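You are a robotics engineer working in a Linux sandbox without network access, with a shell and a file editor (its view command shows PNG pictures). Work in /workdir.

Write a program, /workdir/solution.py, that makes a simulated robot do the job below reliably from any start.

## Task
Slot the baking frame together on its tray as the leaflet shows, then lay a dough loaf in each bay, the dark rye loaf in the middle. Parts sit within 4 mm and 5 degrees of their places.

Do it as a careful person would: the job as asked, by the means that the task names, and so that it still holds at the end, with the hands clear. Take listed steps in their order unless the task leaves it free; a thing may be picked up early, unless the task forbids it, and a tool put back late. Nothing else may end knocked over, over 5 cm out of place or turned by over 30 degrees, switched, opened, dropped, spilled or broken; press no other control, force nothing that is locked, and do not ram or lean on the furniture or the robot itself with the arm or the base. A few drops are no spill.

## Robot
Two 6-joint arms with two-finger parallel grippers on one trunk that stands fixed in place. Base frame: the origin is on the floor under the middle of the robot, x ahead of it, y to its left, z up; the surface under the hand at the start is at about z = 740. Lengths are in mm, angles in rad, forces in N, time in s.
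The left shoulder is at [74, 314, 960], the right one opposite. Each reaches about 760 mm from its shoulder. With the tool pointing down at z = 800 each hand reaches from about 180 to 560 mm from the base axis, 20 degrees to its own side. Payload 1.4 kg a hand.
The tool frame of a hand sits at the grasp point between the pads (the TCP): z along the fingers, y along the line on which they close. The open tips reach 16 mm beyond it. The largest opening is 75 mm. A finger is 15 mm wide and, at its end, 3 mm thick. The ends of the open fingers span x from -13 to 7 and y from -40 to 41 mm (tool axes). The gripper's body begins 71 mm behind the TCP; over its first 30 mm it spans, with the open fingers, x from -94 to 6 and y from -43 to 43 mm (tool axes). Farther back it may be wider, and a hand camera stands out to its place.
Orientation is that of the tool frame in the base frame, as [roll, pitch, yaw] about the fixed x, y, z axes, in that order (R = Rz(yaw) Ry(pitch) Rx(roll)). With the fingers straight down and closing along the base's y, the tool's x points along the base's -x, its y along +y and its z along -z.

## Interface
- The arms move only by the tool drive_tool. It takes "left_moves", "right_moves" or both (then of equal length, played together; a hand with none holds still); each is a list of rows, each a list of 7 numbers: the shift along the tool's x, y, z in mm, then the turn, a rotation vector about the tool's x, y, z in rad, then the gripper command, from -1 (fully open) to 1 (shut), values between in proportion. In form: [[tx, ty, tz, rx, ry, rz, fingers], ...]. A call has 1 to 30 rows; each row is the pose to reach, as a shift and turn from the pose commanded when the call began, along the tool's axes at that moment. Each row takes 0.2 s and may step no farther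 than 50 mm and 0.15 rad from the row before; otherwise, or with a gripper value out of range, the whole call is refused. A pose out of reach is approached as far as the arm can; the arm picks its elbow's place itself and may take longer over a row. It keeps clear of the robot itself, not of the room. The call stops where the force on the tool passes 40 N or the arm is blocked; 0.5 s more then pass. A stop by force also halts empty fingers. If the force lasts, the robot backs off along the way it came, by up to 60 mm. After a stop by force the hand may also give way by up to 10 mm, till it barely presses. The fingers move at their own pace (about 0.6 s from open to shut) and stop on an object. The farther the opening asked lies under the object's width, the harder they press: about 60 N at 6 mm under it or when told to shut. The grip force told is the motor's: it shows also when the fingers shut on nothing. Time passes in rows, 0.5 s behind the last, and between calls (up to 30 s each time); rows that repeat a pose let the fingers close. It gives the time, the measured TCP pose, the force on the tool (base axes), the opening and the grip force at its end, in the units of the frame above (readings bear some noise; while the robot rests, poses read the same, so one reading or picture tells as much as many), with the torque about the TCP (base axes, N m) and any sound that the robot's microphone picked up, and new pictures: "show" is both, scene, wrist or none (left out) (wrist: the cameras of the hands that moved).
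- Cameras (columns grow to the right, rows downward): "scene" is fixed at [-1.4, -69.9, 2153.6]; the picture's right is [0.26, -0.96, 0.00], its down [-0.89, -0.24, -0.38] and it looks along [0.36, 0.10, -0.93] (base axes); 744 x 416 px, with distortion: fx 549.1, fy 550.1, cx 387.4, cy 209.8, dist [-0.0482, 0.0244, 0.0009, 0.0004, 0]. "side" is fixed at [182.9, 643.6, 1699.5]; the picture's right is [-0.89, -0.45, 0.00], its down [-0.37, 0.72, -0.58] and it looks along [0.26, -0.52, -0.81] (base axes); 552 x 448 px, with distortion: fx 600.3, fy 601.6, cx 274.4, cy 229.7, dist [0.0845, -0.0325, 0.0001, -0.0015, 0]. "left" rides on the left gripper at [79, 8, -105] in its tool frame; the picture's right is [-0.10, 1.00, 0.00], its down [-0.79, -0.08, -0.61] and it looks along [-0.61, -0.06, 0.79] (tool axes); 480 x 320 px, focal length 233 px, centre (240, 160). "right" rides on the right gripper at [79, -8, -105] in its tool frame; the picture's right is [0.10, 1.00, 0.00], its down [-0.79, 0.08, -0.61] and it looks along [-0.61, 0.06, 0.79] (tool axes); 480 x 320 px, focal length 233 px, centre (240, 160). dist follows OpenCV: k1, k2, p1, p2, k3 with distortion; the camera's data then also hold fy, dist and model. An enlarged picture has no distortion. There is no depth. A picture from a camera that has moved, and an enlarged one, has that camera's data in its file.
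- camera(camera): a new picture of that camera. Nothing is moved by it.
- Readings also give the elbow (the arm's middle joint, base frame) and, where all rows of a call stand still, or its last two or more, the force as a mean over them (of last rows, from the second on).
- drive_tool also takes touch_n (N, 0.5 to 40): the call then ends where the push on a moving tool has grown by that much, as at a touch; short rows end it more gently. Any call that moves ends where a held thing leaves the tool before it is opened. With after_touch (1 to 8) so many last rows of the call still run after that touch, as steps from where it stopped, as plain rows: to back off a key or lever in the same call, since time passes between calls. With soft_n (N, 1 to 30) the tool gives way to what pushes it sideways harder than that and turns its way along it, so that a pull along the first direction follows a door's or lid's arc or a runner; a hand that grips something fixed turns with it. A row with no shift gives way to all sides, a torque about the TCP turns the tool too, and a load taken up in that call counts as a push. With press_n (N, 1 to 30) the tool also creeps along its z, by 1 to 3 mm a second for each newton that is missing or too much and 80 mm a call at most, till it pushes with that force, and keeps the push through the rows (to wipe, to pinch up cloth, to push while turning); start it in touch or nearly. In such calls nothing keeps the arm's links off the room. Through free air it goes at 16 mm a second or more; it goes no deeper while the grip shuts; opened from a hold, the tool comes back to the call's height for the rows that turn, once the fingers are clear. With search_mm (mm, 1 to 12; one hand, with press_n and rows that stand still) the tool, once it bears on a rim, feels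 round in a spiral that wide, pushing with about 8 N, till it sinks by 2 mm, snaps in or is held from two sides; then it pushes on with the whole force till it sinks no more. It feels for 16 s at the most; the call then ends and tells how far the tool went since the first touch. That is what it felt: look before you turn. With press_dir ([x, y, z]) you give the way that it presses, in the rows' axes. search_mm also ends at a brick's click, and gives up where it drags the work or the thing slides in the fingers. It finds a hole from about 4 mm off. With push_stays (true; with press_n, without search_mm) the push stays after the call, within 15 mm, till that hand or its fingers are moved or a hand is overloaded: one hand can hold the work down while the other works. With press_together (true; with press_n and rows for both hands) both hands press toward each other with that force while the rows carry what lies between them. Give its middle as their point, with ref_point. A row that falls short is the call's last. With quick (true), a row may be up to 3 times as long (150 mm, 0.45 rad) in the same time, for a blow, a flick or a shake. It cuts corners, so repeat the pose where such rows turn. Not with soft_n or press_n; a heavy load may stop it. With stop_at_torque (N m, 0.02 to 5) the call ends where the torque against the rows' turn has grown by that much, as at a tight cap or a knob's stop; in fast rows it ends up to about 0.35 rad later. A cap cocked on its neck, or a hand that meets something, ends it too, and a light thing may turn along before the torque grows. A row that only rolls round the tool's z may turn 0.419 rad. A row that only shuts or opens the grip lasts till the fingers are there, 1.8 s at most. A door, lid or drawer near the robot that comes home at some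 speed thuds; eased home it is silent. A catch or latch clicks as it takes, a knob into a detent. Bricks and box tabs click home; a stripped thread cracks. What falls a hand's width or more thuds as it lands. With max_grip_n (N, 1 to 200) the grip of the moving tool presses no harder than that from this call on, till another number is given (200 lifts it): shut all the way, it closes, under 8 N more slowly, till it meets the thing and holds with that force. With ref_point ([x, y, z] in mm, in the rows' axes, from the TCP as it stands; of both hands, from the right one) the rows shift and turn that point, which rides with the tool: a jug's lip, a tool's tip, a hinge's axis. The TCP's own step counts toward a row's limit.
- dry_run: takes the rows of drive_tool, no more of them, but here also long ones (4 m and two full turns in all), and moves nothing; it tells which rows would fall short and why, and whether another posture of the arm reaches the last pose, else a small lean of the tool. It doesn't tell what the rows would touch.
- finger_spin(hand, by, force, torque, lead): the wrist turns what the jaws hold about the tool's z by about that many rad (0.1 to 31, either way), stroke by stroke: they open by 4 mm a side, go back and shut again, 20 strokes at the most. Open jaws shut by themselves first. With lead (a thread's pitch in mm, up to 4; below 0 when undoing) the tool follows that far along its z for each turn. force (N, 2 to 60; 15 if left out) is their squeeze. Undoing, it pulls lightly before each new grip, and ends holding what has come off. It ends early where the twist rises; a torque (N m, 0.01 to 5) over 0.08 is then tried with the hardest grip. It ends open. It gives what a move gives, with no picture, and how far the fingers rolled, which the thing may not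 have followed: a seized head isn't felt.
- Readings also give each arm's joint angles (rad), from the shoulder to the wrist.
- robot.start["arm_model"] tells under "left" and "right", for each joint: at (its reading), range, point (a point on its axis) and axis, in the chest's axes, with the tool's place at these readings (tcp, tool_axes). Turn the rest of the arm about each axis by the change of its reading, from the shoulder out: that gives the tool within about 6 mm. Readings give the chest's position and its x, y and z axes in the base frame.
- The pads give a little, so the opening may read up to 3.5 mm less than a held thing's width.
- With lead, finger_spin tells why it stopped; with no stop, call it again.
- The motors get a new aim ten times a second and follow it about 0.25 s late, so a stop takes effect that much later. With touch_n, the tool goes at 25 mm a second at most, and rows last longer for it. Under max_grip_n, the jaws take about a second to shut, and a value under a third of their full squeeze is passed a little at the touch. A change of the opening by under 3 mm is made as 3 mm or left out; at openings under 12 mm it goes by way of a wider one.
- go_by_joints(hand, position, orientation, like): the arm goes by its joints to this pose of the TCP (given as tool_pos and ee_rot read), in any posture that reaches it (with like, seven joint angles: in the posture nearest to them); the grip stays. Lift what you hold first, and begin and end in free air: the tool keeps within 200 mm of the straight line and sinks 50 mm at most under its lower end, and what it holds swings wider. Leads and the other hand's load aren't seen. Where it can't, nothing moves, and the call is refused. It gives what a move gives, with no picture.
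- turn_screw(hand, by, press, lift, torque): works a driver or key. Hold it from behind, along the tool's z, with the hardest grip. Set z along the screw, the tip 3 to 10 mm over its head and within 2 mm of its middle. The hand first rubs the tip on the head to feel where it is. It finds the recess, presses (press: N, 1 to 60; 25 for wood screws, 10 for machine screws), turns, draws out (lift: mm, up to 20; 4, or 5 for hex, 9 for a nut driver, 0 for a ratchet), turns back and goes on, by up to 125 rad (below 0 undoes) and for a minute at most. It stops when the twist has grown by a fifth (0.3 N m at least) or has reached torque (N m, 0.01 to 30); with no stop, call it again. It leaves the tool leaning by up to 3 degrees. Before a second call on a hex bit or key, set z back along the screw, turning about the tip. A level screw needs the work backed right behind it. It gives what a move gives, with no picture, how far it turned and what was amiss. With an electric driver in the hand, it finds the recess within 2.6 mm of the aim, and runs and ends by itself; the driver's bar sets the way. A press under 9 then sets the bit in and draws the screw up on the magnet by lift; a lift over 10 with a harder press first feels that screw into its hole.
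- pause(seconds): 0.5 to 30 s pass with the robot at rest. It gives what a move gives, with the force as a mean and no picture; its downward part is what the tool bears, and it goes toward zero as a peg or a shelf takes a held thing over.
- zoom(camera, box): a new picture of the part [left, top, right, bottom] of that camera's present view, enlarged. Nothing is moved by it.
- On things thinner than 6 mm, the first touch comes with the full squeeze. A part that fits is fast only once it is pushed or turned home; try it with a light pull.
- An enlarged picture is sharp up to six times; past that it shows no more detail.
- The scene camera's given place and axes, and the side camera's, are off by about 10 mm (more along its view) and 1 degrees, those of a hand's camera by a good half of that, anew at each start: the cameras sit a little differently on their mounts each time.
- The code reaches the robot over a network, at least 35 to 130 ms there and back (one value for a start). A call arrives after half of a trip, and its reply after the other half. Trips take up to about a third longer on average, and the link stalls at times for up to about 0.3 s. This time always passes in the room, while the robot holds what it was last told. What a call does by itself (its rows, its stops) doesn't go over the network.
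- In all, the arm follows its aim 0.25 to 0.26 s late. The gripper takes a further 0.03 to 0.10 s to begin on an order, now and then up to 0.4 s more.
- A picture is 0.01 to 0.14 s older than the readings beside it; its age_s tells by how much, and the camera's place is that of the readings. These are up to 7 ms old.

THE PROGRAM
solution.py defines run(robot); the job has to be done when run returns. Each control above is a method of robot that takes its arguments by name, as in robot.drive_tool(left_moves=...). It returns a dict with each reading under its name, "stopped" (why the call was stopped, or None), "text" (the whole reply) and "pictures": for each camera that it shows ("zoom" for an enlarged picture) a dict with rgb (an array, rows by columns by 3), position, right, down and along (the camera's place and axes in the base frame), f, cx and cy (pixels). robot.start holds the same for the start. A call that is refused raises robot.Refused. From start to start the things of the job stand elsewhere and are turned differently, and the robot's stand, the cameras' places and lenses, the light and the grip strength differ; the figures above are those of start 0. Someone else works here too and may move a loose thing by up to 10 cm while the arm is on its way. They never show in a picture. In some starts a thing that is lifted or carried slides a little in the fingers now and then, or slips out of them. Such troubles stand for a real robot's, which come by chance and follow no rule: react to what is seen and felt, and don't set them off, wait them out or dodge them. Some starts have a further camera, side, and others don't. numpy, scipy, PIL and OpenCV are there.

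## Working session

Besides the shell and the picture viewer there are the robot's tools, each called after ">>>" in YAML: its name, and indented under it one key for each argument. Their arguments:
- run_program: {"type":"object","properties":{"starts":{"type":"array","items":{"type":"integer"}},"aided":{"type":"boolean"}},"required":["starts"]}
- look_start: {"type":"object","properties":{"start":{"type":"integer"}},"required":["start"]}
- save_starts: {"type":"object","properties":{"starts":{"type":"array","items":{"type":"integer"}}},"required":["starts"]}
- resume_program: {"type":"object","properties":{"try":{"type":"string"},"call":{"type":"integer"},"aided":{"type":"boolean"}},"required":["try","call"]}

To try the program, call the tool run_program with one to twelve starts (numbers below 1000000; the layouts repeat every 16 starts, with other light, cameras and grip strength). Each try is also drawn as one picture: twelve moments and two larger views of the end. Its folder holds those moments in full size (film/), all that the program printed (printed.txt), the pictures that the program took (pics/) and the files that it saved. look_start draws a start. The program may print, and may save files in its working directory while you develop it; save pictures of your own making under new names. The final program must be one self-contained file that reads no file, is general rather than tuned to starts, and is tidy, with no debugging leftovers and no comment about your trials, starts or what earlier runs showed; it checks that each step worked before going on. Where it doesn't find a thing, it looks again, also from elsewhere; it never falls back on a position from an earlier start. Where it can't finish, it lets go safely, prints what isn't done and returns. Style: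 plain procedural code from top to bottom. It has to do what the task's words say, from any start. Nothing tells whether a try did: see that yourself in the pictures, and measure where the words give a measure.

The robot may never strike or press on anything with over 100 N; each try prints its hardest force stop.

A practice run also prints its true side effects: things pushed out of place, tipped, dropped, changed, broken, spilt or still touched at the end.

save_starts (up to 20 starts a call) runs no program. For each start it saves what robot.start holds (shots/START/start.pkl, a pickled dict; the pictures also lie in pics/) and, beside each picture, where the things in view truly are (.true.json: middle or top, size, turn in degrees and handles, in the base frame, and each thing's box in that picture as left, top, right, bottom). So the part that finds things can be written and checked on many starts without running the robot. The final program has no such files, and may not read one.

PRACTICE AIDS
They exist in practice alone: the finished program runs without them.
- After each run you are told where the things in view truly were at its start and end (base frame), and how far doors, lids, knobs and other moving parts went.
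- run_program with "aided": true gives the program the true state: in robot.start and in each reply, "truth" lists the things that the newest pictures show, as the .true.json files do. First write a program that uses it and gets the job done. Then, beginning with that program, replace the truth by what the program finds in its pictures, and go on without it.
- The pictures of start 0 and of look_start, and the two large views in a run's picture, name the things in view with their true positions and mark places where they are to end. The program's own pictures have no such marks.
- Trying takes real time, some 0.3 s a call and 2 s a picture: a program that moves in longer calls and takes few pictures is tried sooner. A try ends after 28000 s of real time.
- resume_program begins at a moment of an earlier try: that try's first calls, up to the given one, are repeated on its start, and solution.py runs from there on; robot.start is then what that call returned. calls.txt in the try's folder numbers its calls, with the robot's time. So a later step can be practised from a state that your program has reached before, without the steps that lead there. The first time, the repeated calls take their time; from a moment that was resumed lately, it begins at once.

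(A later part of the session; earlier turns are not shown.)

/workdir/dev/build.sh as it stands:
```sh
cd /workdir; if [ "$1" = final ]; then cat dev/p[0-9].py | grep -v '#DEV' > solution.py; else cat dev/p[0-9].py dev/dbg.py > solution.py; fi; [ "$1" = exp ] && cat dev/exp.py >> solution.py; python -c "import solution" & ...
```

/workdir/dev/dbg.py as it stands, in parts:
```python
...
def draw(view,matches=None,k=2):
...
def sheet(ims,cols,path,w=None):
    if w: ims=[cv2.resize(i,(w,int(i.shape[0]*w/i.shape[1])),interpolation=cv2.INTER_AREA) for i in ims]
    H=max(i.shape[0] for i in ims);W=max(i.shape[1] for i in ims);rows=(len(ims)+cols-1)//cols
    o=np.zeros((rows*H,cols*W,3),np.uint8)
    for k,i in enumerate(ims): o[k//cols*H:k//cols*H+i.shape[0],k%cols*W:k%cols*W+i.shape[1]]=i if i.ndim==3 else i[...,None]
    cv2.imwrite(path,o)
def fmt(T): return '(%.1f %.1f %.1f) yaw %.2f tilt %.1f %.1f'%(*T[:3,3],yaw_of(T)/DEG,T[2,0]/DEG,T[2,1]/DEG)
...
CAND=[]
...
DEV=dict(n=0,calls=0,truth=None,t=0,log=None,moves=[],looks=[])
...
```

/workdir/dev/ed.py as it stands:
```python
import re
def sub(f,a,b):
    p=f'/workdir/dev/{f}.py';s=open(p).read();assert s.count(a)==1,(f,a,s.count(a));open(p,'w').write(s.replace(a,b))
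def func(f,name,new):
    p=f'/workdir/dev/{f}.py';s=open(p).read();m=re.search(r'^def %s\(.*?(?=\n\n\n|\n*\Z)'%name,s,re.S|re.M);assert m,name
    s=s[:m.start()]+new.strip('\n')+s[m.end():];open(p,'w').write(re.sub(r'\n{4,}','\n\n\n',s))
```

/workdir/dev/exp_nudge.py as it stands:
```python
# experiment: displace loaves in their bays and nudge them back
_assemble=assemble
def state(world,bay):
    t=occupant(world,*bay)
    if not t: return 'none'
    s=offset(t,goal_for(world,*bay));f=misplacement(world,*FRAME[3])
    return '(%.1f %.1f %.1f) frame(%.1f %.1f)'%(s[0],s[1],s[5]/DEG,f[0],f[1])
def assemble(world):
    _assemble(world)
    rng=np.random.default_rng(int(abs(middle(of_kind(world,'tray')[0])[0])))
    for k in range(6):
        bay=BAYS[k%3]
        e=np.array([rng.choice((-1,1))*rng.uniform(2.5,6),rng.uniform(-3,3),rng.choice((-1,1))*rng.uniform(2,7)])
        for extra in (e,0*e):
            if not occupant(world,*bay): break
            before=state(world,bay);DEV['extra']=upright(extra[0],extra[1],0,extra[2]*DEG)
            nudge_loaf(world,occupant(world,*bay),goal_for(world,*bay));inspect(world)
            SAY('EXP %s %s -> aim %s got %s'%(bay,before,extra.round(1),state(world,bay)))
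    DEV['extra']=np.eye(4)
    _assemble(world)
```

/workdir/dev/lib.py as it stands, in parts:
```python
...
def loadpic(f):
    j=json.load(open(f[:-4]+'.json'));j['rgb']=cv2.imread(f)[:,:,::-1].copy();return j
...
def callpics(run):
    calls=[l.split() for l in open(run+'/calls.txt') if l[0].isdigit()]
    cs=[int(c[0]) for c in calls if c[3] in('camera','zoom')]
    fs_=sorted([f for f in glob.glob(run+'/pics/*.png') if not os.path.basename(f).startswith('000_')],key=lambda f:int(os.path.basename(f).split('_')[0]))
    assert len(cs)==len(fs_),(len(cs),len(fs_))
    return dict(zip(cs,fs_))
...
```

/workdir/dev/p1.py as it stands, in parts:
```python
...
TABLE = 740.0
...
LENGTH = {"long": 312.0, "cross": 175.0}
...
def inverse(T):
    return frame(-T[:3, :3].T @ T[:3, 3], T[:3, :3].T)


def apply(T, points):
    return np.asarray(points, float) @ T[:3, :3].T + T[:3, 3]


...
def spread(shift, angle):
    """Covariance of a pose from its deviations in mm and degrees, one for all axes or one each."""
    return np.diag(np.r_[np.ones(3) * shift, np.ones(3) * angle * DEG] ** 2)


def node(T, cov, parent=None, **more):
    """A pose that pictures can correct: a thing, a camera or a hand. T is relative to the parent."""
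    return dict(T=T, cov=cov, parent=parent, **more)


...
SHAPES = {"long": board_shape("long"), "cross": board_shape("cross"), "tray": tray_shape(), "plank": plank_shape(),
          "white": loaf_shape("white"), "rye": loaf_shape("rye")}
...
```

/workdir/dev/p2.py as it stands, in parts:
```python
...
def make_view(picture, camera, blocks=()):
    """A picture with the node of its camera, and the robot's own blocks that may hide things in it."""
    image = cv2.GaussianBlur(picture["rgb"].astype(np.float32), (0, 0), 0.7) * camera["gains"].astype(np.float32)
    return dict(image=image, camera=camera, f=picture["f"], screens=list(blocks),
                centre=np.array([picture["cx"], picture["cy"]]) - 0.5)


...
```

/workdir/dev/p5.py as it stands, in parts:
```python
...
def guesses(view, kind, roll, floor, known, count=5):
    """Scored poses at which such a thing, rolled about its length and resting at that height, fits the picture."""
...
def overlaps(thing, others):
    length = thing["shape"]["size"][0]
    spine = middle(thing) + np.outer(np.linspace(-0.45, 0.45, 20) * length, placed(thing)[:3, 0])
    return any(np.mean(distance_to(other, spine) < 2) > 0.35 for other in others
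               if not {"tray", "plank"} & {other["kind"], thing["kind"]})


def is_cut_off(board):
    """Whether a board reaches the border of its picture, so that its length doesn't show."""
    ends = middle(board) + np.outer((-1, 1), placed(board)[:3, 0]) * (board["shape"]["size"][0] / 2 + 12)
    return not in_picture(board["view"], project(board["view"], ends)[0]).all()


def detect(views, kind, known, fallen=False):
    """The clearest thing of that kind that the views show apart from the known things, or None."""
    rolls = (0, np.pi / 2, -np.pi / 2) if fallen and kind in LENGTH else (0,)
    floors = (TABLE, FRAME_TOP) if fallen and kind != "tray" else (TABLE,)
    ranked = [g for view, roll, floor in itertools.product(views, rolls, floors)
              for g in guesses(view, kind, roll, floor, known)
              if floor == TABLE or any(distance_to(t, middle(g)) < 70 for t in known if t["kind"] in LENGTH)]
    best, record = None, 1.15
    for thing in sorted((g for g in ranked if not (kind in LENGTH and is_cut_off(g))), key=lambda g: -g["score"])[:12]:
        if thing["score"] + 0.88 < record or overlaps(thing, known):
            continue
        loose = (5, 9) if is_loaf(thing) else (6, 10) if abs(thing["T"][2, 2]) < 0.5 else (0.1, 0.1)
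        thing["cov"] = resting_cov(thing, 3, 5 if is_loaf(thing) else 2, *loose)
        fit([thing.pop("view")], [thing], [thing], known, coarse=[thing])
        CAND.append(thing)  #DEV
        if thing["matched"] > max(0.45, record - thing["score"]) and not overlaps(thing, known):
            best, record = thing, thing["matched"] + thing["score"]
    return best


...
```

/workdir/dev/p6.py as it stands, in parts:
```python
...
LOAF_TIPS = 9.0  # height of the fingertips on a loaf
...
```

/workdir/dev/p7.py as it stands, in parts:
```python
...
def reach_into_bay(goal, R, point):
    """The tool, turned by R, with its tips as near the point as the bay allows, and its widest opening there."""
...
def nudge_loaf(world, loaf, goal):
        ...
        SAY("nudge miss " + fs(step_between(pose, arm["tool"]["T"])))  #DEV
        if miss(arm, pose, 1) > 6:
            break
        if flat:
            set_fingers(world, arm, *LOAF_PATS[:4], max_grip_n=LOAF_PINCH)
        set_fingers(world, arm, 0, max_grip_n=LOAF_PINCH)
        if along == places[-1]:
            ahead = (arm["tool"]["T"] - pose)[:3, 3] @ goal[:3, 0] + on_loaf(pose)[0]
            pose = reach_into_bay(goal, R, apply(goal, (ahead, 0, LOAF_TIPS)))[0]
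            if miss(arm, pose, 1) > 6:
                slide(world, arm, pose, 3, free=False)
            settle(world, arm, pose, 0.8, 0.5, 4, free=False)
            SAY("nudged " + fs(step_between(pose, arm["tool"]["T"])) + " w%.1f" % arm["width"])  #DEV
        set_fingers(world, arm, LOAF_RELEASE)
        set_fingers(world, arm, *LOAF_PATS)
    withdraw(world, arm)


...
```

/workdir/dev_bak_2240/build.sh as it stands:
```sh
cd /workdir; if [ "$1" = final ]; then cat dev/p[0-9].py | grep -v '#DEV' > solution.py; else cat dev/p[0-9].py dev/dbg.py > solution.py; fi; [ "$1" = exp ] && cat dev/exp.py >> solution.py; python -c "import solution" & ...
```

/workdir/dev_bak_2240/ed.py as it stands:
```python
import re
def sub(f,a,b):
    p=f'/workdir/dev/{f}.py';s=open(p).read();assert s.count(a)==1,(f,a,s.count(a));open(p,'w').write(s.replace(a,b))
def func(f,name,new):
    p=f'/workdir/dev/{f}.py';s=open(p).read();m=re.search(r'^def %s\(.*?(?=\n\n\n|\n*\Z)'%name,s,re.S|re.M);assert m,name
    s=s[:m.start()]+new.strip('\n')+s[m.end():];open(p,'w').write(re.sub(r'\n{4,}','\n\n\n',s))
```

```bash
cd /workdir; sed -n 300,485p dev/p5.py; cat dev/lib.py
```

```text
            thing.update(doubtful=world["begun"] and kind != "tray", overturned=False)
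            world["things"].append(thing)
            set_level(world, thing)
            SAY("found %s %.2f %.2f %s" % (kind, thing["score"], thing["matched"], fmt(thing["T"])))  #DEV


def find_plank(world, views):
    plank = detect(views, "plank", world["things"])
    if plank:
        world["planks"] = [plank]


def calibrate_fixed(world):
    """Finds the things in the fixed cameras' pictures, and puts those cameras right by them."""
    views, cameras = [], []
    for camera in world["cameras"]:
        own = fixed_views(world, QUARTERS[0], [camera]) + fixed_views(world, QUARTERS[1], [camera])
        solid = of_kind(world, "tray", "long", "cross")
        if solid:
            camera["cov"] = LOOSE_MOUNT
            fit(own, solid, [camera], coarse=[camera])
            if sum(v["found"] for v in own) < 0.35 * sum(v["shown"] for v in own) + 100:
                continue
        add_things(world, own, ("tray", "long", "cross"))
        views, cameras = views + own, cameras + [camera]
        for thing in world["things"]:
            thing["cov"] = resting_cov(thing, 15, 3, 0.02, 0.02)
        fit(views, world["things"], cameras + world["things"])
    world["cameras"] = cameras
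    add_things(world, views, LOAVES)
    find_plank(world, views)
    LOOKED(world, None, views, world["things"])  #DEV


def calibrate_mount(arm, pictures):
    """Puts the hand's camera right by the open fingers in its pictures. Tells whether both were clear."""
    fingers = [node(frame((0, side * OPEN / 2, 0)), None, arm["tool"], shape=finger_shape(side, SIDE[arm["hand"]]))
               for side in (-1, 1)]
    fit([make_view(p, arm["camera"]) for p in pictures], fingers, [arm["camera"]], coarse=[arm["camera"]])
    return min(f["matched"] for f in fingers) > 0.7


def lookout(arm, point, heading, tilt):
    """The reachable pose nearest to one from which the hand's camera sees the point clear of the fingers."""
    heading += np.arctan2(*(point - foot(arm))[[1, 0]])
    place = point - (30 + 200 * np.tan(tilt)) * np.array([np.cos(heading), np.sin(heading), 0])
    out = unit((place - foot(arm)) * (1, 1, 0))
    for shift in sorted(range(-400, 250, 20), key=abs):
        pose = tool_pose(*(place + shift * out)[:2], TABLE + 170, heading, tilt)
        if solve_angles(arm, pose)[1] > 0.1:
            break
    return pose


def peek(world, arm, point, heading=0.0, things=()):
    """The hand's view of a point; at one near the robot it looks back from the front, past the beam."""
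    tilt = np.interp(np.linalg.norm((point - foot(arm))[:2]), (190, 300, 600), (-25, 3, 15)) * DEG
    make_way(world, arm)
    travel(world, arm, lookout(arm, point, heading, tilt), OPEN)
    return dict(look(world, arm, things, things)[-1], camera=node(placed(arm["camera"]), None))


def make_way(world, arm):
    for other in world["arms"]:
        if other is not arm:
            park(world, other)


def calibrate_arm(world, arm):
    """Learns the errors of the hand's camera and of the arm by looking at the work in several postures."""
    make_way(world, arm)
    side, pictures = SIDE[arm["hand"]], [world["robot"].start["pictures"][arm["hand"]]]
    tray = middle(of_kind(world, "tray")[0]) if of_kind(world, "tray") else WORK_MIDDLE
    mounted = False
    for shift, heading, tilt in (((40, 120), 0, 12), ((90, 60), -50, 10), ((40, 180), 35, 0), ((0, -20), 0, 25)):
        travel(world, arm, lookout(arm, tray + (shift[0], side * shift[1], 0), side * heading * DEG, tilt * DEG))
        if not mounted:
            pictures.append(world["robot"].camera(camera=arm["hand"])["pictures"][arm["hand"]])
            arm["camera"]["gains"] = colour_cast(pictures)
            mounted = calibrate_mount(arm, pictures)
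        look(world, arm)
    look(world, arm, of_kind(world, "tray"), of_kind(world, "tray"))


def refresh(world, views):
    """Follows the things that these views don't show where they were, and adds those that are lacking."""
    for thing in world["things"]:
        thing["cov"] = leeway(thing, 0.6)
    if world["things"]:
        fit(views, world["things"], world["things"])
    for thing in [t for t in world["things"] if not t["parent"] and t["shown"] > 30 and not is_seen(t)]:
        follow_thing(world, views, thing, 4)
        thing["doubtful"] = thing["kind"] != "tray"
        if not is_seen(thing):
            SAY("lost %s %.2f %d/%d" % (thing["kind"], thing["matched"], thing["found"], thing["shown"]))  #DEV
            world["things"] = others_than(world, thing)
    add_things(world, views, PARTS)


def likely_pose(views, thing, known, seed):
    """The pose of a thing's middle, near the line along which it was seen, at which all views show its colour."""
    rng = np.random.default_rng(seed)
    size, ray = thing["shape"]["size"], thing["eye"] - middle(thing)
    body = box(*(np.linspace(-1, 1, n) for n in (7, 2, 3))) * size * (0.33 if is_loaf(thing) else 0.46)
    maps = [evidence_for(view, thing["shape"]["colour"], known) for view in views]
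    heights = rng.uniform(TABLE, FRAME_TOP + 40, 100) - middle(thing)[2]
    best = np.c_[middle(thing) + np.outer(heights / ray[2], ray), np.tile((yaw_of(thing["T"]), 0, 0), (100, 1))]
    for width in (1, 0.5, 0.35, 0.25, 0.15, 0.08):
        scatter = width * np.array([16, 16, 12, 0.5, 0.35, 0 if is_loaf(thing) else 1.2])
        trials = best[rng.integers(len(best), size=3000)] + scatter * rng.normal(size=(3000, 6))
        points = body @ Rotation.from_euler("ZYX", trials[:, 3:]).as_matrix().swapaxes(1, 2) + trials[:, None, :3]
        score = -np.mean(points[..., 2] < TABLE - 3, 1) * len(views)
        for view, evidence in zip(views, maps):
            pixels = project(view, points)[0]
            score += np.where(in_picture(view, pixels), read_pixels(evidence, pixels), UNSEEN).mean(1)
        best = trials[np.argsort(-score)[:40]]
    return frame(best[0, :3], Rotation.from_euler("ZYX", best[0, 3:]).as_matrix())


def locate(views, thing, known):
    """Finds how a thing lies that may have fallen any way up."""
    half, fits = frame(UP * thing["shape"]["size"][2] / 2), []
    poses = [thing["T"] @ half] + [likely_pose(views, thing, known, seed) for seed in range(8)]
    for T, roll in itertools.product(poses, (0,) if is_loaf(thing) else (0, np.pi)):
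        pivot = node(T @ frame(R=turn((roll, 0, 0))), spread(6, (3, 10, 8) if is_loaf(thing) else (14, 5, 4)))
        trial = dict(thing, T=inverse(half), parent=pivot)
        fit(views, [trial], [pivot], known, coarse=[pivot])
        fits.append(dict(trial, T=placed(trial), parent=None, doubtful=False))
        CAND.append(fits[-1])  #DEV
    thing.update(max(fits, key=fitness))


def handiest_arm(world, thing):
    return min(world["arms"], key=lambda arm: abs(np.linalg.norm((middle(thing) - foot(arm))[:2]) - 400))


def examine(world, thing):
    """Looks from several sides at a thing that may have fallen. Forgets it if it isn't there.

    An overturned loaf has its belly higher, so it shows as one that hovers over its support.
    """
    arm = handiest_arm(world, thing)
    make_way(world, None)
    find_plank(world, overview(world))
    world["things"] = others_than(world, thing)
    views = fixed_views(world, surroundings([thing], 70))
    views += [peek(world, arm, middle(thing), heading * DEG) for heading in (-35, 35)]
    locate(views, thing, world["things"])
    fit(views, [thing], [thing], world["things"], reaches=(2,)); LOOKED(world, None, views, [thing])  #DEV
    SAY("examined %s %d/%d %s" % (thing["kind"], thing["found"], thing["shown"], fmt(thing["T"])))  #DEV
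    if is_loaf(thing):
        hover = height_over_floor(world, apply(stance(thing, 0), thing["shape"]["hull"]))
        thing["overturned"] = 3.8 < hover % HEIGHT < 17 and abs(thing["T"][2, 0]) < 0.25
        SAY("hover %.1f" % hover)  #DEV
    if is_seen(thing):
        world["things"].append(thing)
        set_level(world, thing)


def doubt_things(world):
    """Marks the parts that the last pictures didn't show as they are thought to lie."""
    for thing in of_kind(world, *LENGTH, *LOAVES):
        thing["doubtful"] |= thing["worst"] < 0.45


def overview(world):
    return fixed_views(world, QUARTERS[0]) + fixed_views(world, QUARTERS[1])


def search(world, kinds):
    """Looks over the table with the arms aside, and then with the hands' cameras for what is lacking or doubtful."""
    make_way(world, None)
    refresh(world, overview(world))
    stations = (170, 460), (300, 420), (250, 180), (450, 380), (430, 60), (620, 330), (620, 60), (400, 600)
    for arm, (x, y) in itertools.product(world["arms"][::-1 if kinds[-1] in LOAVES else 1], stations):
        if lacking(world, kinds):
            add_things(world, [peek(world, arm, np.array([x, SIDE[arm["hand"]] * y, TABLE]))], kinds)
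    for _ in range(2):
        for thing in [t for t in world["things"] if t["doubtful"]]:
            examine(world, thing)
            doubt_things(world)


def look_again(world, thing):
    thing["doubtful"] = True
    search(world, ("tray", thing["kind"]))
import glob
for _f in sorted(glob.glob('/workdir/dev/p[0-9].py'))+['/workdir/dev/dbg.py']: exec(compile(open(_f).read(),_f,'exec'))
KIND={'frame baking tray':'tray','long frame side':'long','frame cross board':'cross','rye dough loaf':'rye','white dough loaf':'white','floured loaf board':'plank','baking frame leaflet':'leaflet'}
def rpose(r,h): return frame(r[h+'_tool_pos'],Rotation.from_euler('xyz',r[h+'_ee_rot']).as_matrix())
HANDS=tuple(SIDE)
import json,os
def loadpic(f):
    j=json.load(open(f[:-4]+'.json'));j['rgb']=cv2.imread(f)[:,:,::-1].copy();return j
def truth_of(s):
    d={}
    for f in glob.glob(f'/workdir/shots/{s%16}/pics/*.true.json'):
        for t in json.load(open(f))['things']: d[t['name'],tuple(t['centre'])]=t
    return list(d.values())
def tnode(t,cov=None):
    k=KIND[t['name']];c=t['centre']
    return node(upright(c[0],c[1],740 if k in('long','cross','tray') and c[2]<769 else c[2]-t['size'][2]/2,t['yaw']*DEG),spread((1,1,.05),(.05,.05,1)) if cov is None else cov,shape=SHAPES[k],kind=k)
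def callpics(run):
    calls=[l.split() for l in open(run+'/calls.txt') if l[0].isdigit()]
    cs=[int(c[0]) for c in calls if c[3] in('camera','zoom')]
    fs_=sorted([f for f in glob.glob(run+'/pics/*.png') if not os.path.basename(f).startswith('000_')],key=lambda f:int(os.path.basename(f).split('_')[0]))
    assert len(cs)==len(fs_),(len(cs),len(fs_))
    return dict(zip(cs,fs_))
def relook(run,c):
    """views and things of a logged look"""
    M,L=pickle.load(open(run+'/log.pkl','rb'));P=callpics(run);l=[l for l in L if l['c']==c][-1];n=len(l['cams']);views=[]
    for k,T in enumerate(l['cams']):
        f=P[[x for x in P if x<=c][k-n]];p=loadpic(f);name=f[:-4].split('_')[-1]
        if name=='zoom': name='scene' if T[2,3]>1950 else 'side'
        g=l['gains'][k] if 'gains' in l else colour_cast([loadpic(f'{run}/pics/000_{name}.png')]+([loadpic([x for x in P.values() if name in x][0])] if name in SIDE else []))
        views.append(make_view(p,node(T,spread(1,.2),gains=g),l['screens'][k] if 'screens' in l else ()))
    return views,[node(T,None,kind=k,shape=SHAPES[k]) for k,T,h in l['things']]
```

```bash
cd /workdir; sed -n 50,64p runs/073_start300/calls.txt | cut -c1-150; cat > dev/d300.py <<'EOF'
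exec(open('/workdir/dev/lib.py').read())
run='/workdir/runs/073_start300'
M,L=pickle.load(open(run+'/log.pkl','rb'));P=callpics(run)
l8=[l for l in L if l['c']==39][0]
cams=dict(scene=l8['cams'][0],side=l8['cams'][1]);gains=dict(scene=l8['gains'][0],side=l8['gains'][1])
l=[l for l in L if l['c']==62][0]
things=[node(T,None,kind=k,shape=SHAPES[k]) for k,T,h in l['things']]
for t in things: print(t['kind'],fmt(t['T']))
print([ (t['name'],t['centre'],t['yaw']) for t in l['truth'] if 'long' in t['name']])
views=[]
for c in [c for c in P if 52<c<62]:
    p=loadpic(P[c])
    if 'zoom' not in P[c]: continue
    name='scene' if p['position'][2]>1950 else 'side'
    views.append(make_view(p,node(cams[name],spread(1,.2),gains=gains[name]),()));print(c,name,p['rgb'].shape)
for v in views:
  for roll in (0,np.pi/2,-np.pi/2):
    print(roll,[(round(g['score'],2),fmt(g['T'])) for g in guesses(v,'long',roll,TABLE,things)])
b=detect(views,'long',things,True)
print(b and fmt(b['T']))
for t in CAND: print('cand %.2f %.2f %d/%d'%(t['score'],t['matched'],t['found'],t['shown']),fmt(t['T']),overlaps(t,things))
sheet([draw(v,[],k=1) for v in views],2,'/tmp/v.jpg',700)
EOF
python dev/d300.py
```

```text
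50 111.6 s drive_tool
51 114.1 s drive_tool
52 115.5 s drive_tool
53 116.3 s go_by_joints
54 122.9 s drive_tool
55 124.1 s drive_tool
56 124.2 s zoom
57 124.2 s zoom
58 124.3 s zoom
59 124.4 s zoom
60 147.7 s go_by_joints
61 150.4 s drive_tool
62 150.5 s camera
63 159.1 s drive_tool
64 159.2 s camera
tray (489.3 -107.9 740.0) yaw 82.51 tilt -0.0 -0.0
long (702.1 -119.2 740.0) yaw 89.15 tilt -0.0 -0.0
cross (532.5 315.0 740.0) yaw 23.82 tilt -0.0 -0.0
cross (559.0 104.2 740.0) yaw 176.74 tilt -0.0 -0.0
cross (581.7 152.2 740.0) yaw 0.86 tilt 0.0 0.0
cross (620.6 221.9 740.0) yaw 174.00 tilt 0.0 0.0
rye (399.8 -499.6 746.8) yaw 99.80 tilt 0.3 -2.4
white (464.9 -366.1 747.6) yaw 102.03 tilt 0.9 2.2
white (701.3 -392.9 744.6) yaw 77.89 tilt 0.8 5.8
[('long frame side', [663.0, -113.0, 767.0], -95.0), ('long frame side', [690.0, -92.0, 767.0], -90.0)]
56 scene (417, 744, 3)
57 side (449, 552, 3)
58 scene (417, 744, 3)
59 side (449, 552, 3)
0 [(np.float32(0.43), '(675.0 -140.0 740.0) yaw 83.74 tilt 0.0 0.0'), (np.float32(0.39), '(680.0 -110.0 740.0) yaw 83.74 tilt 0.0 0.0')]
1.5707963267948966 [(np.float32(0.5), '(670.2 -142.0 746.0) yaw 83.74 tilt 0.0 57.3'), (np.float32(0.49), '(672.6 -115.2 746.0) yaw 85.21 tilt 0.0 57.3')]
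-1.5707963267948966 [(np.float32(0.5), '(724.8 -148.0 746.0) yaw 83.74 tilt 0.0 -57.3'), (np.float32(0.49), '(727.4 -119.8 746.0) yaw 85.21 tilt 0.0 -57.3')]
0 []
1.5707963267948966 [(np.float32(0.45), '(670.2 -139.5 746.0) yaw 83.74 tilt 0.0 57.3'), (np.float32(0.34), '(680.2 -54.5 746.0) yaw 83.74 tilt 0.0 57.3')]
-1.5707963267948966 [(np.float32(0.45), '(724.8 -145.5 746.0) yaw 83.74 tilt 0.0 -57.3'), (np.float32(0.34), '(734.8 -60.5 746.0) yaw 83.74 tilt 0.0 -57.3')]
0 [(np.float32(0.39), '(675.0 -140.0 740.0) yaw 83.74 tilt 0.0 0.0'), (np.float32(0.37), '(680.0 -110.0 740.0) yaw 83.74 tilt 0.0 0.0')]
1.5707963267948966 [(np.float32(0.48), '(670.2 -142.0 746.0) yaw 83.74 tilt 0.0 57.3'), (np.float32(0.47), '(672.6 -115.2 746.0) yaw 85.21 tilt 0.0 57.3')]
-1.5707963267948966 [(np.float32(0.48), '(724.8 -148.0 746.0) yaw 83.74 tilt 0.0 -57.3'), (np.float32(0.47), '(727.4 -119.8 746.0) yaw 85.21 tilt 0.0 -57.3')]
0 []
1.5707963267948966 [(np.float32(0.44), '(670.2 -139.5 746.0) yaw 83.74 tilt 0.0 57.3'), (np.float32(0.34), '(680.2 -57.0 746.0) yaw 83.74 tilt 0.0 57.3')]
-1.5707963267948966 [(np.float32(0.44), '(724.8 -145.5 746.0) yaw 83.74 tilt 0.0 -57.3'), (np.float32(0.34), '(734.8 -63.0 746.0) yaw 83.74 tilt 0.0 -57.3')]
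None
cand 0.49 0.49 67/133 (642.1 -134.4 804.5) yaw 84.26 tilt -0.3 56.6 False
cand 0.49 0.43 65/145 (698.5 -138.7 807.0) yaw 85.75 tilt -6.3 -56.8 False
cand 0.47 0.46 58/120 (642.4 -135.4 804.0) yaw 84.66 tilt 0.4 56.7 False
cand 0.47 0.59 77/126 (698.8 -140.2 806.4) yaw 85.06 tilt -7.4 -56.7 False
cand 0.47 0.57 82/138 (646.1 -110.4 804.1) yaw 83.83 tilt -9.9 56.4 False
cand 0.47 0.37 54/142 (699.8 -113.5 804.5) yaw 85.67 tilt -6.5 -56.9 False
```

```bash
cd /workdir; sed -i 's/key=lambda g: -g\["score"\])\[:12\]:/key=lambda g: -g["score"])[:NC]:/' dev/p5.py; sed -i 's/^b=detect/NC=60;t0=time.time();b=detect/; s/^print(b and/print(time.time()-t0,b and/' dev/d300.py; sed -i 's/^  for roll in (0,np.pi\/2,-np.pi\/2):/  for roll in ():/' dev/d300.py; python dev/d300.py | tail -42; sed -i 's/\[:NC\]:/[:12]:/' dev/p5.py
```

```text
tray (489.3 -107.9 740.0) yaw 82.51 tilt -0.0 -0.0
long (702.1 -119.2 740.0) yaw 89.15 tilt -0.0 -0.0
cross (532.5 315.0 740.0) yaw 23.82 tilt -0.0 -0.0
cross (559.0 104.2 740.0) yaw 176.74 tilt -0.0 -0.0
cross (581.7 152.2 740.0) yaw 0.86 tilt 0.0 0.0
cross (620.6 221.9 740.0) yaw 174.00 tilt 0.0 0.0
rye (399.8 -499.6 746.8) yaw 99.80 tilt 0.3 -2.4
white (464.9 -366.1 747.6) yaw 102.03 tilt 0.9 2.2
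white (701.3 -392.9 744.6) yaw 77.89 tilt 0.8 5.8
[('long frame side', [663.0, -113.0, 767.0], -95.0), ('long frame side', [690.0, -92.0, 767.0], -90.0)]
56 scene (417, 744, 3)
57 side (449, 552, 3)
58 scene (417, 744, 3)
59 side (449, 552, 3)
20.52144145965576 (674.8 -140.5 740.0) yaw 84.37 tilt -0.0 -0.0
cand 0.49 0.49 67/133 (642.1 -134.4 804.5) yaw 84.26 tilt -0.3 56.6 False
cand 0.49 0.43 65/145 (698.5 -138.7 807.0) yaw 85.75 tilt -6.3 -56.8 False
cand 0.47 0.46 58/120 (642.4 -135.4 804.0) yaw 84.66 tilt 0.4 56.7 False
cand 0.47 0.59 77/126 (698.8 -140.2 806.4) yaw 85.06 tilt -7.4 -56.7 False
cand 0.47 0.57 82/138 (646.1 -110.4 804.1) yaw 83.83 tilt -9.9 56.4 False
cand 0.47 0.37 54/142 (699.8 -113.5 804.5) yaw 85.67 tilt -6.5 -56.9 False
cand 0.45 0.61 77/120 (645.9 -110.4 804.1) yaw 83.93 tilt -9.6 56.5 False
cand 0.45 0.38 49/125 (700.0 -113.0 804.8) yaw 85.38 tilt -6.8 -56.8 False
cand 0.44 0.54 65/115 (632.9 -201.0 805.9) yaw 81.77 tilt -5.4 56.8 False
cand 0.44 0.38 49/126 (688.0 -206.6 808.8) yaw 81.78 tilt -5.3 -56.9 False
cand 0.44 0.57 56/94 (633.0 -201.0 805.8) yaw 81.93 tilt -5.0 56.8 False
cand 0.44 0.39 42/103 (689.3 -207.1 809.5) yaw 83.12 tilt -5.2 -57.0 False
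cand 0.43 0.95 110/111 (674.8 -140.5 740.0) yaw 84.37 tilt -0.0 -0.0 False
```

```bash
cd /workdir; cat > /tmp/e3.py <<'EOF'
exec(open('/workdir/dev/ed.py').read())
sub('p5','''    best, record = None, 1.15
    for thing in sorted((g for g in ranked if not (kind in LENGTH and is_cut_off(g))), key=lambda g: -g["score"])[:12]:
''','''    ranked = sorted((g for g in ranked if not (kind in LENGTH and is_cut_off(g))), key=lambda g: -g["score"])
    best, record = None, 1.15
    for thing in ranked[:48 if fallen else 12]:
''')
sub('p7','''            pose = reach_into_bay(goal, R, apply(goal, (ahead, 0, LOAF_TIPS)))[0]
''','''            pose = reach_into_bay(goal, R, apply(goal, (ahead, 0, LOAF_TIPS)))[0]
            if "extra" in DEV: pose = goal @ DEV["extra"] @ inverse(goal) @ pose  #DEV
''')
EOF
python /tmp/e3.py; cp dev/exp_nudge.py dev/exp.py; sh dev/build.sh exp
```

```text
2522 solution.py
```

>>> run_program:
  starts: [300,308,143,189,1018,1008]
  aided: true

```text
start 300: the program ran to its end; ended at 3229 s after 1720 calls; force stops 0; side effects: none; picture: runs/080_start300/film.png
truly, at the start (base frame, mm): frame baking tray middle [478.0, -84.0, 748.0], turned -97.0 degrees; long frame side middle [646.0, -115.0, 767.0], turned -95.0 degrees; long frame side middle [690.0, -92.0, 767.0], turned -90.0 degrees; frame cross board middle [544.0, 129.0, 767.0], turned -2.0 degrees; frame cross board middle [565.0, 177.0, 767.0], turned 2.0 degrees; frame cross board middle [604.0, 248.0, 767.0], turned -5.0 degrees; frame cross board middle [513.0, 339.0, 767.0], turned 25.0 degrees; rye dough loaf middle [392.0, -478.0, 765.0], turned -80.0 degrees; white dough loaf middle [456.0, -342.0, 771.0], turned -77.0 degrees; white dough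 loaf middle [694.0, -362.0, 767.0], turned -107.0 degrees; floured loaf board middle [541.0, -398.0, 746.0], turned -84.0 degrees
truly, at the end (base frame, mm): frame baking tray middle [478.0, -84.0, 748.0], turned -96.0 degrees; long frame side middle [542.0, -93.0, 771.0], turned -97.0 degrees; long frame side middle [416.0, -78.0, 771.0], turned -97.0 degrees; frame cross board middle [463.0, -217.0, 771.0], turned -7.0 degrees; frame cross board middle [474.0, -130.0, 771.0], turned -7.0 degrees; frame cross board middle [493.0, 45.0, 772.0], turned -7.0 degrees; frame cross board middle [484.0, -42.0, 772.0], turned -7.0 degrees; rye dough loaf middle [478.0, -84.0, 763.0], turned 173.0 degrees; white dough loaf middle [486.0, 1.0, 763.0], turned -9.0 degrees; white dough loaf middle [468.0, -170.0, 763.0], turned 171.0 degrees
The frame is together and the loaves are in their bays.
calls 1720 real 2834

start 308: the program ran to its end; ended at 3122 s after 1555 calls; force stops 0; side effects: none; picture: runs/080_start308/film.png
truly, at the start (base frame, mm): frame baking tray middle [310.0, -40.0, 748.0], turned 86.0 degrees; long frame side middle [450.0, 12.0, 767.0], turned -92.0 degrees; long frame side middle [488.0, 128.0, 767.0], turned -89.0 degrees; frame cross board middle [250.0, 223.0, 767.0], turned 7.0 degrees; frame cross board middle [350.0, 295.0, 767.0], turned 0.0 degrees; frame cross board middle [372.0, 331.0, 767.0], turned 2.0 degrees; frame cross board middle [419.0, 402.0, 767.0], turned -20.0 degrees; rye dough loaf middle [249.0, -459.0, 766.0], turned 13.0 degrees; white dough loaf middle [354.0, -340.0, 771.0], turned -85.0 degrees; white dough loaf middle [466.0, -346.0, 771.0], turned 139.0 degrees; floured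 loaf board middle [354.0, -340.0, 746.0], turned -80.0 degrees; baking frame leaflet middle [640.0, 24.0, 873.0], turned -87.0 degrees
truly, at the end (base frame, mm): frame baking tray middle [309.0, -40.0, 748.0], turned 86.0 degrees; long frame side middle [376.0, -39.0, 771.0], turned -93.0 degrees; long frame side middle [248.0, -32.0, 771.0], turned -93.0 degrees; frame cross board middle [304.0, -167.0, 772.0], turned -3.0 degrees; frame cross board middle [309.0, -80.0, 771.0], turned -3.0 degrees; frame cross board middle [314.0, 9.0, 772.0], turned -3.0 degrees; frame cross board middle [320.0, 96.0, 772.0], turned -3.0 degrees; rye dough loaf middle [309.0, -40.0, 762.0], turned -4.0 degrees; white dough loaf middle [315.0, -128.0, 762.0], turned -3.0 degrees; white dough loaf middle [317.0, 49.0, 763.0], turned 178.0 degrees; floured loaf board middle [354.0, -340.0, 746.0], turned -80.0 degrees
Not in place: the long side -64 mm from the tray's middle; the cross board -132 mm from the tray's middle; the cross board -44 mm from the tray's middle; the cross board +44 mm from the tray's middle; the cross board +132 mm from the tray's middle; the white loaf -88 mm from the tray's middle.
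calls 1555 real 2759

start 143: the program ran to its end; ended at 3213 s after 1651 calls; force stops 0; side effects: none; picture: runs/080_start143/film.png
truly, at the start (base frame, mm): frame baking tray middle [430.0, -109.0, 748.0], turned 73.0 degrees; long frame side middle [597.0, -112.0, 767.0], turned -90.0 degrees; long frame side middle [649.0, -72.0, 767.0], turned -94.0 degrees; frame cross board middle [508.0, 132.0, 767.0], turned 3.0 degrees; frame cross board middle [495.0, 188.0, 767.0], turned -9.0 degrees; frame cross board middle [511.0, 250.0, 767.0], turned -7.0 degrees; frame cross board middle [512.0, 322.0, 767.0], turned 7.0 degrees; rye dough loaf middle [314.0, -384.0, 759.0], turned -92.0 degrees; white dough loaf middle [577.0, -395.0, 771.0], turned 114.0 degrees; white dough loaf middle [691.0, -371.0, 759.0], turned 166.0 degrees; floured loaf board middle [508.0, -417.0, 746.0], turned -82.0 degrees
truly, at the end (base frame, mm): frame baking tray middle [430.0, -109.0, 748.0], turned 73.0 degrees; long frame side middle [492.0, -127.0, 771.0], turned -107.0 degrees; long frame side middle [370.0, -91.0, 771.0], turned -106.0 degrees; frame cross board middle [394.0, -236.0, 771.0], turned -17.0 degrees; frame cross board middle [418.0, -152.0, 772.0], turned -16.0 degrees; frame cross board middle [443.0, -67.0, 771.0], turned -16.0 degrees; frame cross board middle [469.0, 18.0, 771.0], turned -16.0 degrees; rye dough loaf middle [432.0, -109.0, 763.0], turned -16.0 degrees; white dough loaf middle [457.0, -25.0, 763.0], turned 164.0 degrees; white dough loaf middle [405.0, -193.0, 763.0], turned 166.0 degrees; floured loaf board middle [508.0, -417.0, 746.0], turned -82.0 degrees
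The frame is together and the loaves are in their bays.
calls 1651 real 3140

start 189: the program ran to its end; ended at 2204 s after 1013 calls; force stops 0; side effects: none; picture: runs/080_start189/film.png
truly, at the start (base frame, mm): frame baking tray middle [314.0, -106.0, 748.0], turned -87.0 degrees; long frame side middle [473.0, -70.0, 767.0], turned -97.0 degrees; long frame side middle [580.0, -114.0, 767.0], turned -80.0 degrees; frame cross board middle [348.0, 122.0, 767.0], turned -9.0 degrees; frame cross board middle [401.0, 187.0, 767.0], turned -7.0 degrees; frame cross board middle [436.0, 245.0, 767.0], turned -1.0 degrees; frame cross board middle [364.0, 318.0, 767.0], turned -19.0 degrees; rye dough loaf middle [259.0, -450.0, 766.0], turned -11.0 degrees; white dough loaf middle [222.0, -350.0, 759.0], turned -87.0 degrees; white dough loaf middle [526.0, -432.0, 771.0], turned 142.0 degrees; floured loaf board middle [435.0, -460.0, 746.0], turned -109.0 degrees
truly, at the end (base frame, mm): frame baking tray middle [314.0, -106.0, 748.0], turned -87.0 degrees; long frame side middle [379.0, -100.0, 771.0], turned -87.0 degrees; long frame side middle [253.0, -107.0, 771.0], turned -87.0 degrees; frame cross board middle [323.0, -235.0, 771.0], turned 3.0 degrees; frame cross board middle [314.0, -59.0, 771.0], turned 3.0 degrees; frame cross board middle [319.0, -148.0, 771.0], turned 3.0 degrees; frame cross board middle [309.0, 28.0, 771.0], turned 3.0 degrees; rye dough loaf middle [312.0, -103.0, 763.0], turned 4.0 degrees; white dough loaf middle [316.0, -193.0, 763.0], turned 6.0 degrees; white dough loaf middle [309.0, -17.0, 763.0], turned -177.0 degrees; floured loaf board middle [435.0, -460.0, 746.0], turned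 -109.0 degrees
The frame is together and the loaves are in their bays.
calls 1013 real 1791

start 1018: the program ran to its end; ended at 2777 s after 1334 calls; force stops 0; side effects: none; picture: runs/080_start1018/film.png
truly, at the start (base frame, mm): frame baking tray middle [369.0, -30.0, 748.0], turned -88.0 degrees; long frame side middle [499.0, -71.0, 767.0], turned -90.0 degrees; long frame side middle [539.0, -8.0, 767.0], turned -86.0 degrees; frame cross board middle [426.0, 176.0, 767.0], turned -1.0 degrees; frame cross board middle [383.0, 236.0, 767.0], turned -2.0 degrees; frame cross board middle [316.0, 285.0, 767.0], turned 2.0 degrees; frame cross board middle [398.0, 368.0, 767.0], turned 19.0 degrees; rye dough loaf middle [286.0, -309.0, 771.0], turned 141.0 degrees; white dough loaf middle [419.0, -330.0, 771.0], turned 13.0 degrees; white dough loaf middle [482.0, -445.0, 771.0], turned 102.0 degrees; floured loaf board middle [398.0, -379.0, 746.0], turned -88.0 degrees; baking frame leaflet middle [713.0, -117.0, 873.0], turned -103.0 degrees
truly, at the end (base frame, mm): frame baking tray middle [370.0, -29.0, 748.0], turned -88.0 degrees; long frame side middle [434.0, -25.0, 771.0], turned -87.0 degrees; long frame side middle [307.0, -32.0, 771.0], turned -87.0 degrees; frame cross board middle [364.0, 103.0, 771.0], turned 3.0 degrees; frame cross board middle [378.0, -160.0, 772.0], turned 3.0 degrees; frame cross board middle [374.0, -73.0, 772.0], turned 3.0 degrees; frame cross board middle [368.0, 15.0, 771.0], turned 3.0 degrees; rye dough loaf middle [372.0, -30.0, 763.0], turned 179.0 degrees; white dough loaf middle [365.0, 59.0, 763.0], turned 2.0 degrees; white dough loaf middle [374.0, -116.0, 763.0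], turned -176.0 degrees; floured loaf board middle [398.0, -379.0, 746.0], turned -88.0 degrees
The frame is together and the loaves are in their bays.
calls 1334 real 2250

start 1008: the program ran to its end; ended at 3625 s after 1782 calls; force stops 0; side effects: none; picture: runs/080_start1008/film.png
truly, at the start (base frame, mm): frame baking tray middle [451.0, 9.0, 748.0], turned -95.0 degrees; long frame side middle [605.0, 34.0, 767.0], turned -92.0 degrees; long frame side middle [651.0, 73.0, 767.0], turned -88.0 degrees; frame cross board middle [465.0, 236.0, 767.0], turned 2.0 degrees; frame cross board middle [426.0, 304.0, 767.0], turned 0.0 degrees; frame cross board middle [476.0, 346.0, 767.0], turned 4.0 degrees; frame cross board middle [486.0, 422.0, 767.0], turned 18.0 degrees; rye dough loaf middle [386.0, -242.0, 771.0], turned -83.0 degrees; white dough loaf middle [543.0, -290.0, 771.0], turned 139.0 degrees; white dough loaf middle [703.0, -278.0, 759.0], turned 150.0 degrees; floured loaf board middle [515.0, -283.0, 746.0], turned -86.0 degrees
truly, at the end (base frame, mm): frame baking tray middle [457.0, 9.0, 748.0], turned -95.0 degrees; long frame side middle [521.0, 0.0, 771.0], turned -95.0 degrees; long frame side middle [395.0, 12.0, 771.0], turned -95.0 degrees; frame cross board middle [445.0, -125.0, 771.0], turned -5.0 degrees; frame cross board middle [454.0, -38.0, 771.0], turned -5.0 degrees; frame cross board middle [462.0, 50.0, 771.0], turned -5.0 degrees; frame cross board middle [470.0, 138.0, 771.0], turned -5.0 degrees; rye dough loaf middle [460.0, 5.0, 763.0], turned -5.0 degrees; white dough loaf middle [464.0, 96.0, 762.0], turned 177.0 degrees; white dough loaf middle [448.0, -82.0, 763.0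], turned 174.0 degrees
Not in place: the rye loaf +0 mm from the tray's middle.
calls 1782 real 3144
```

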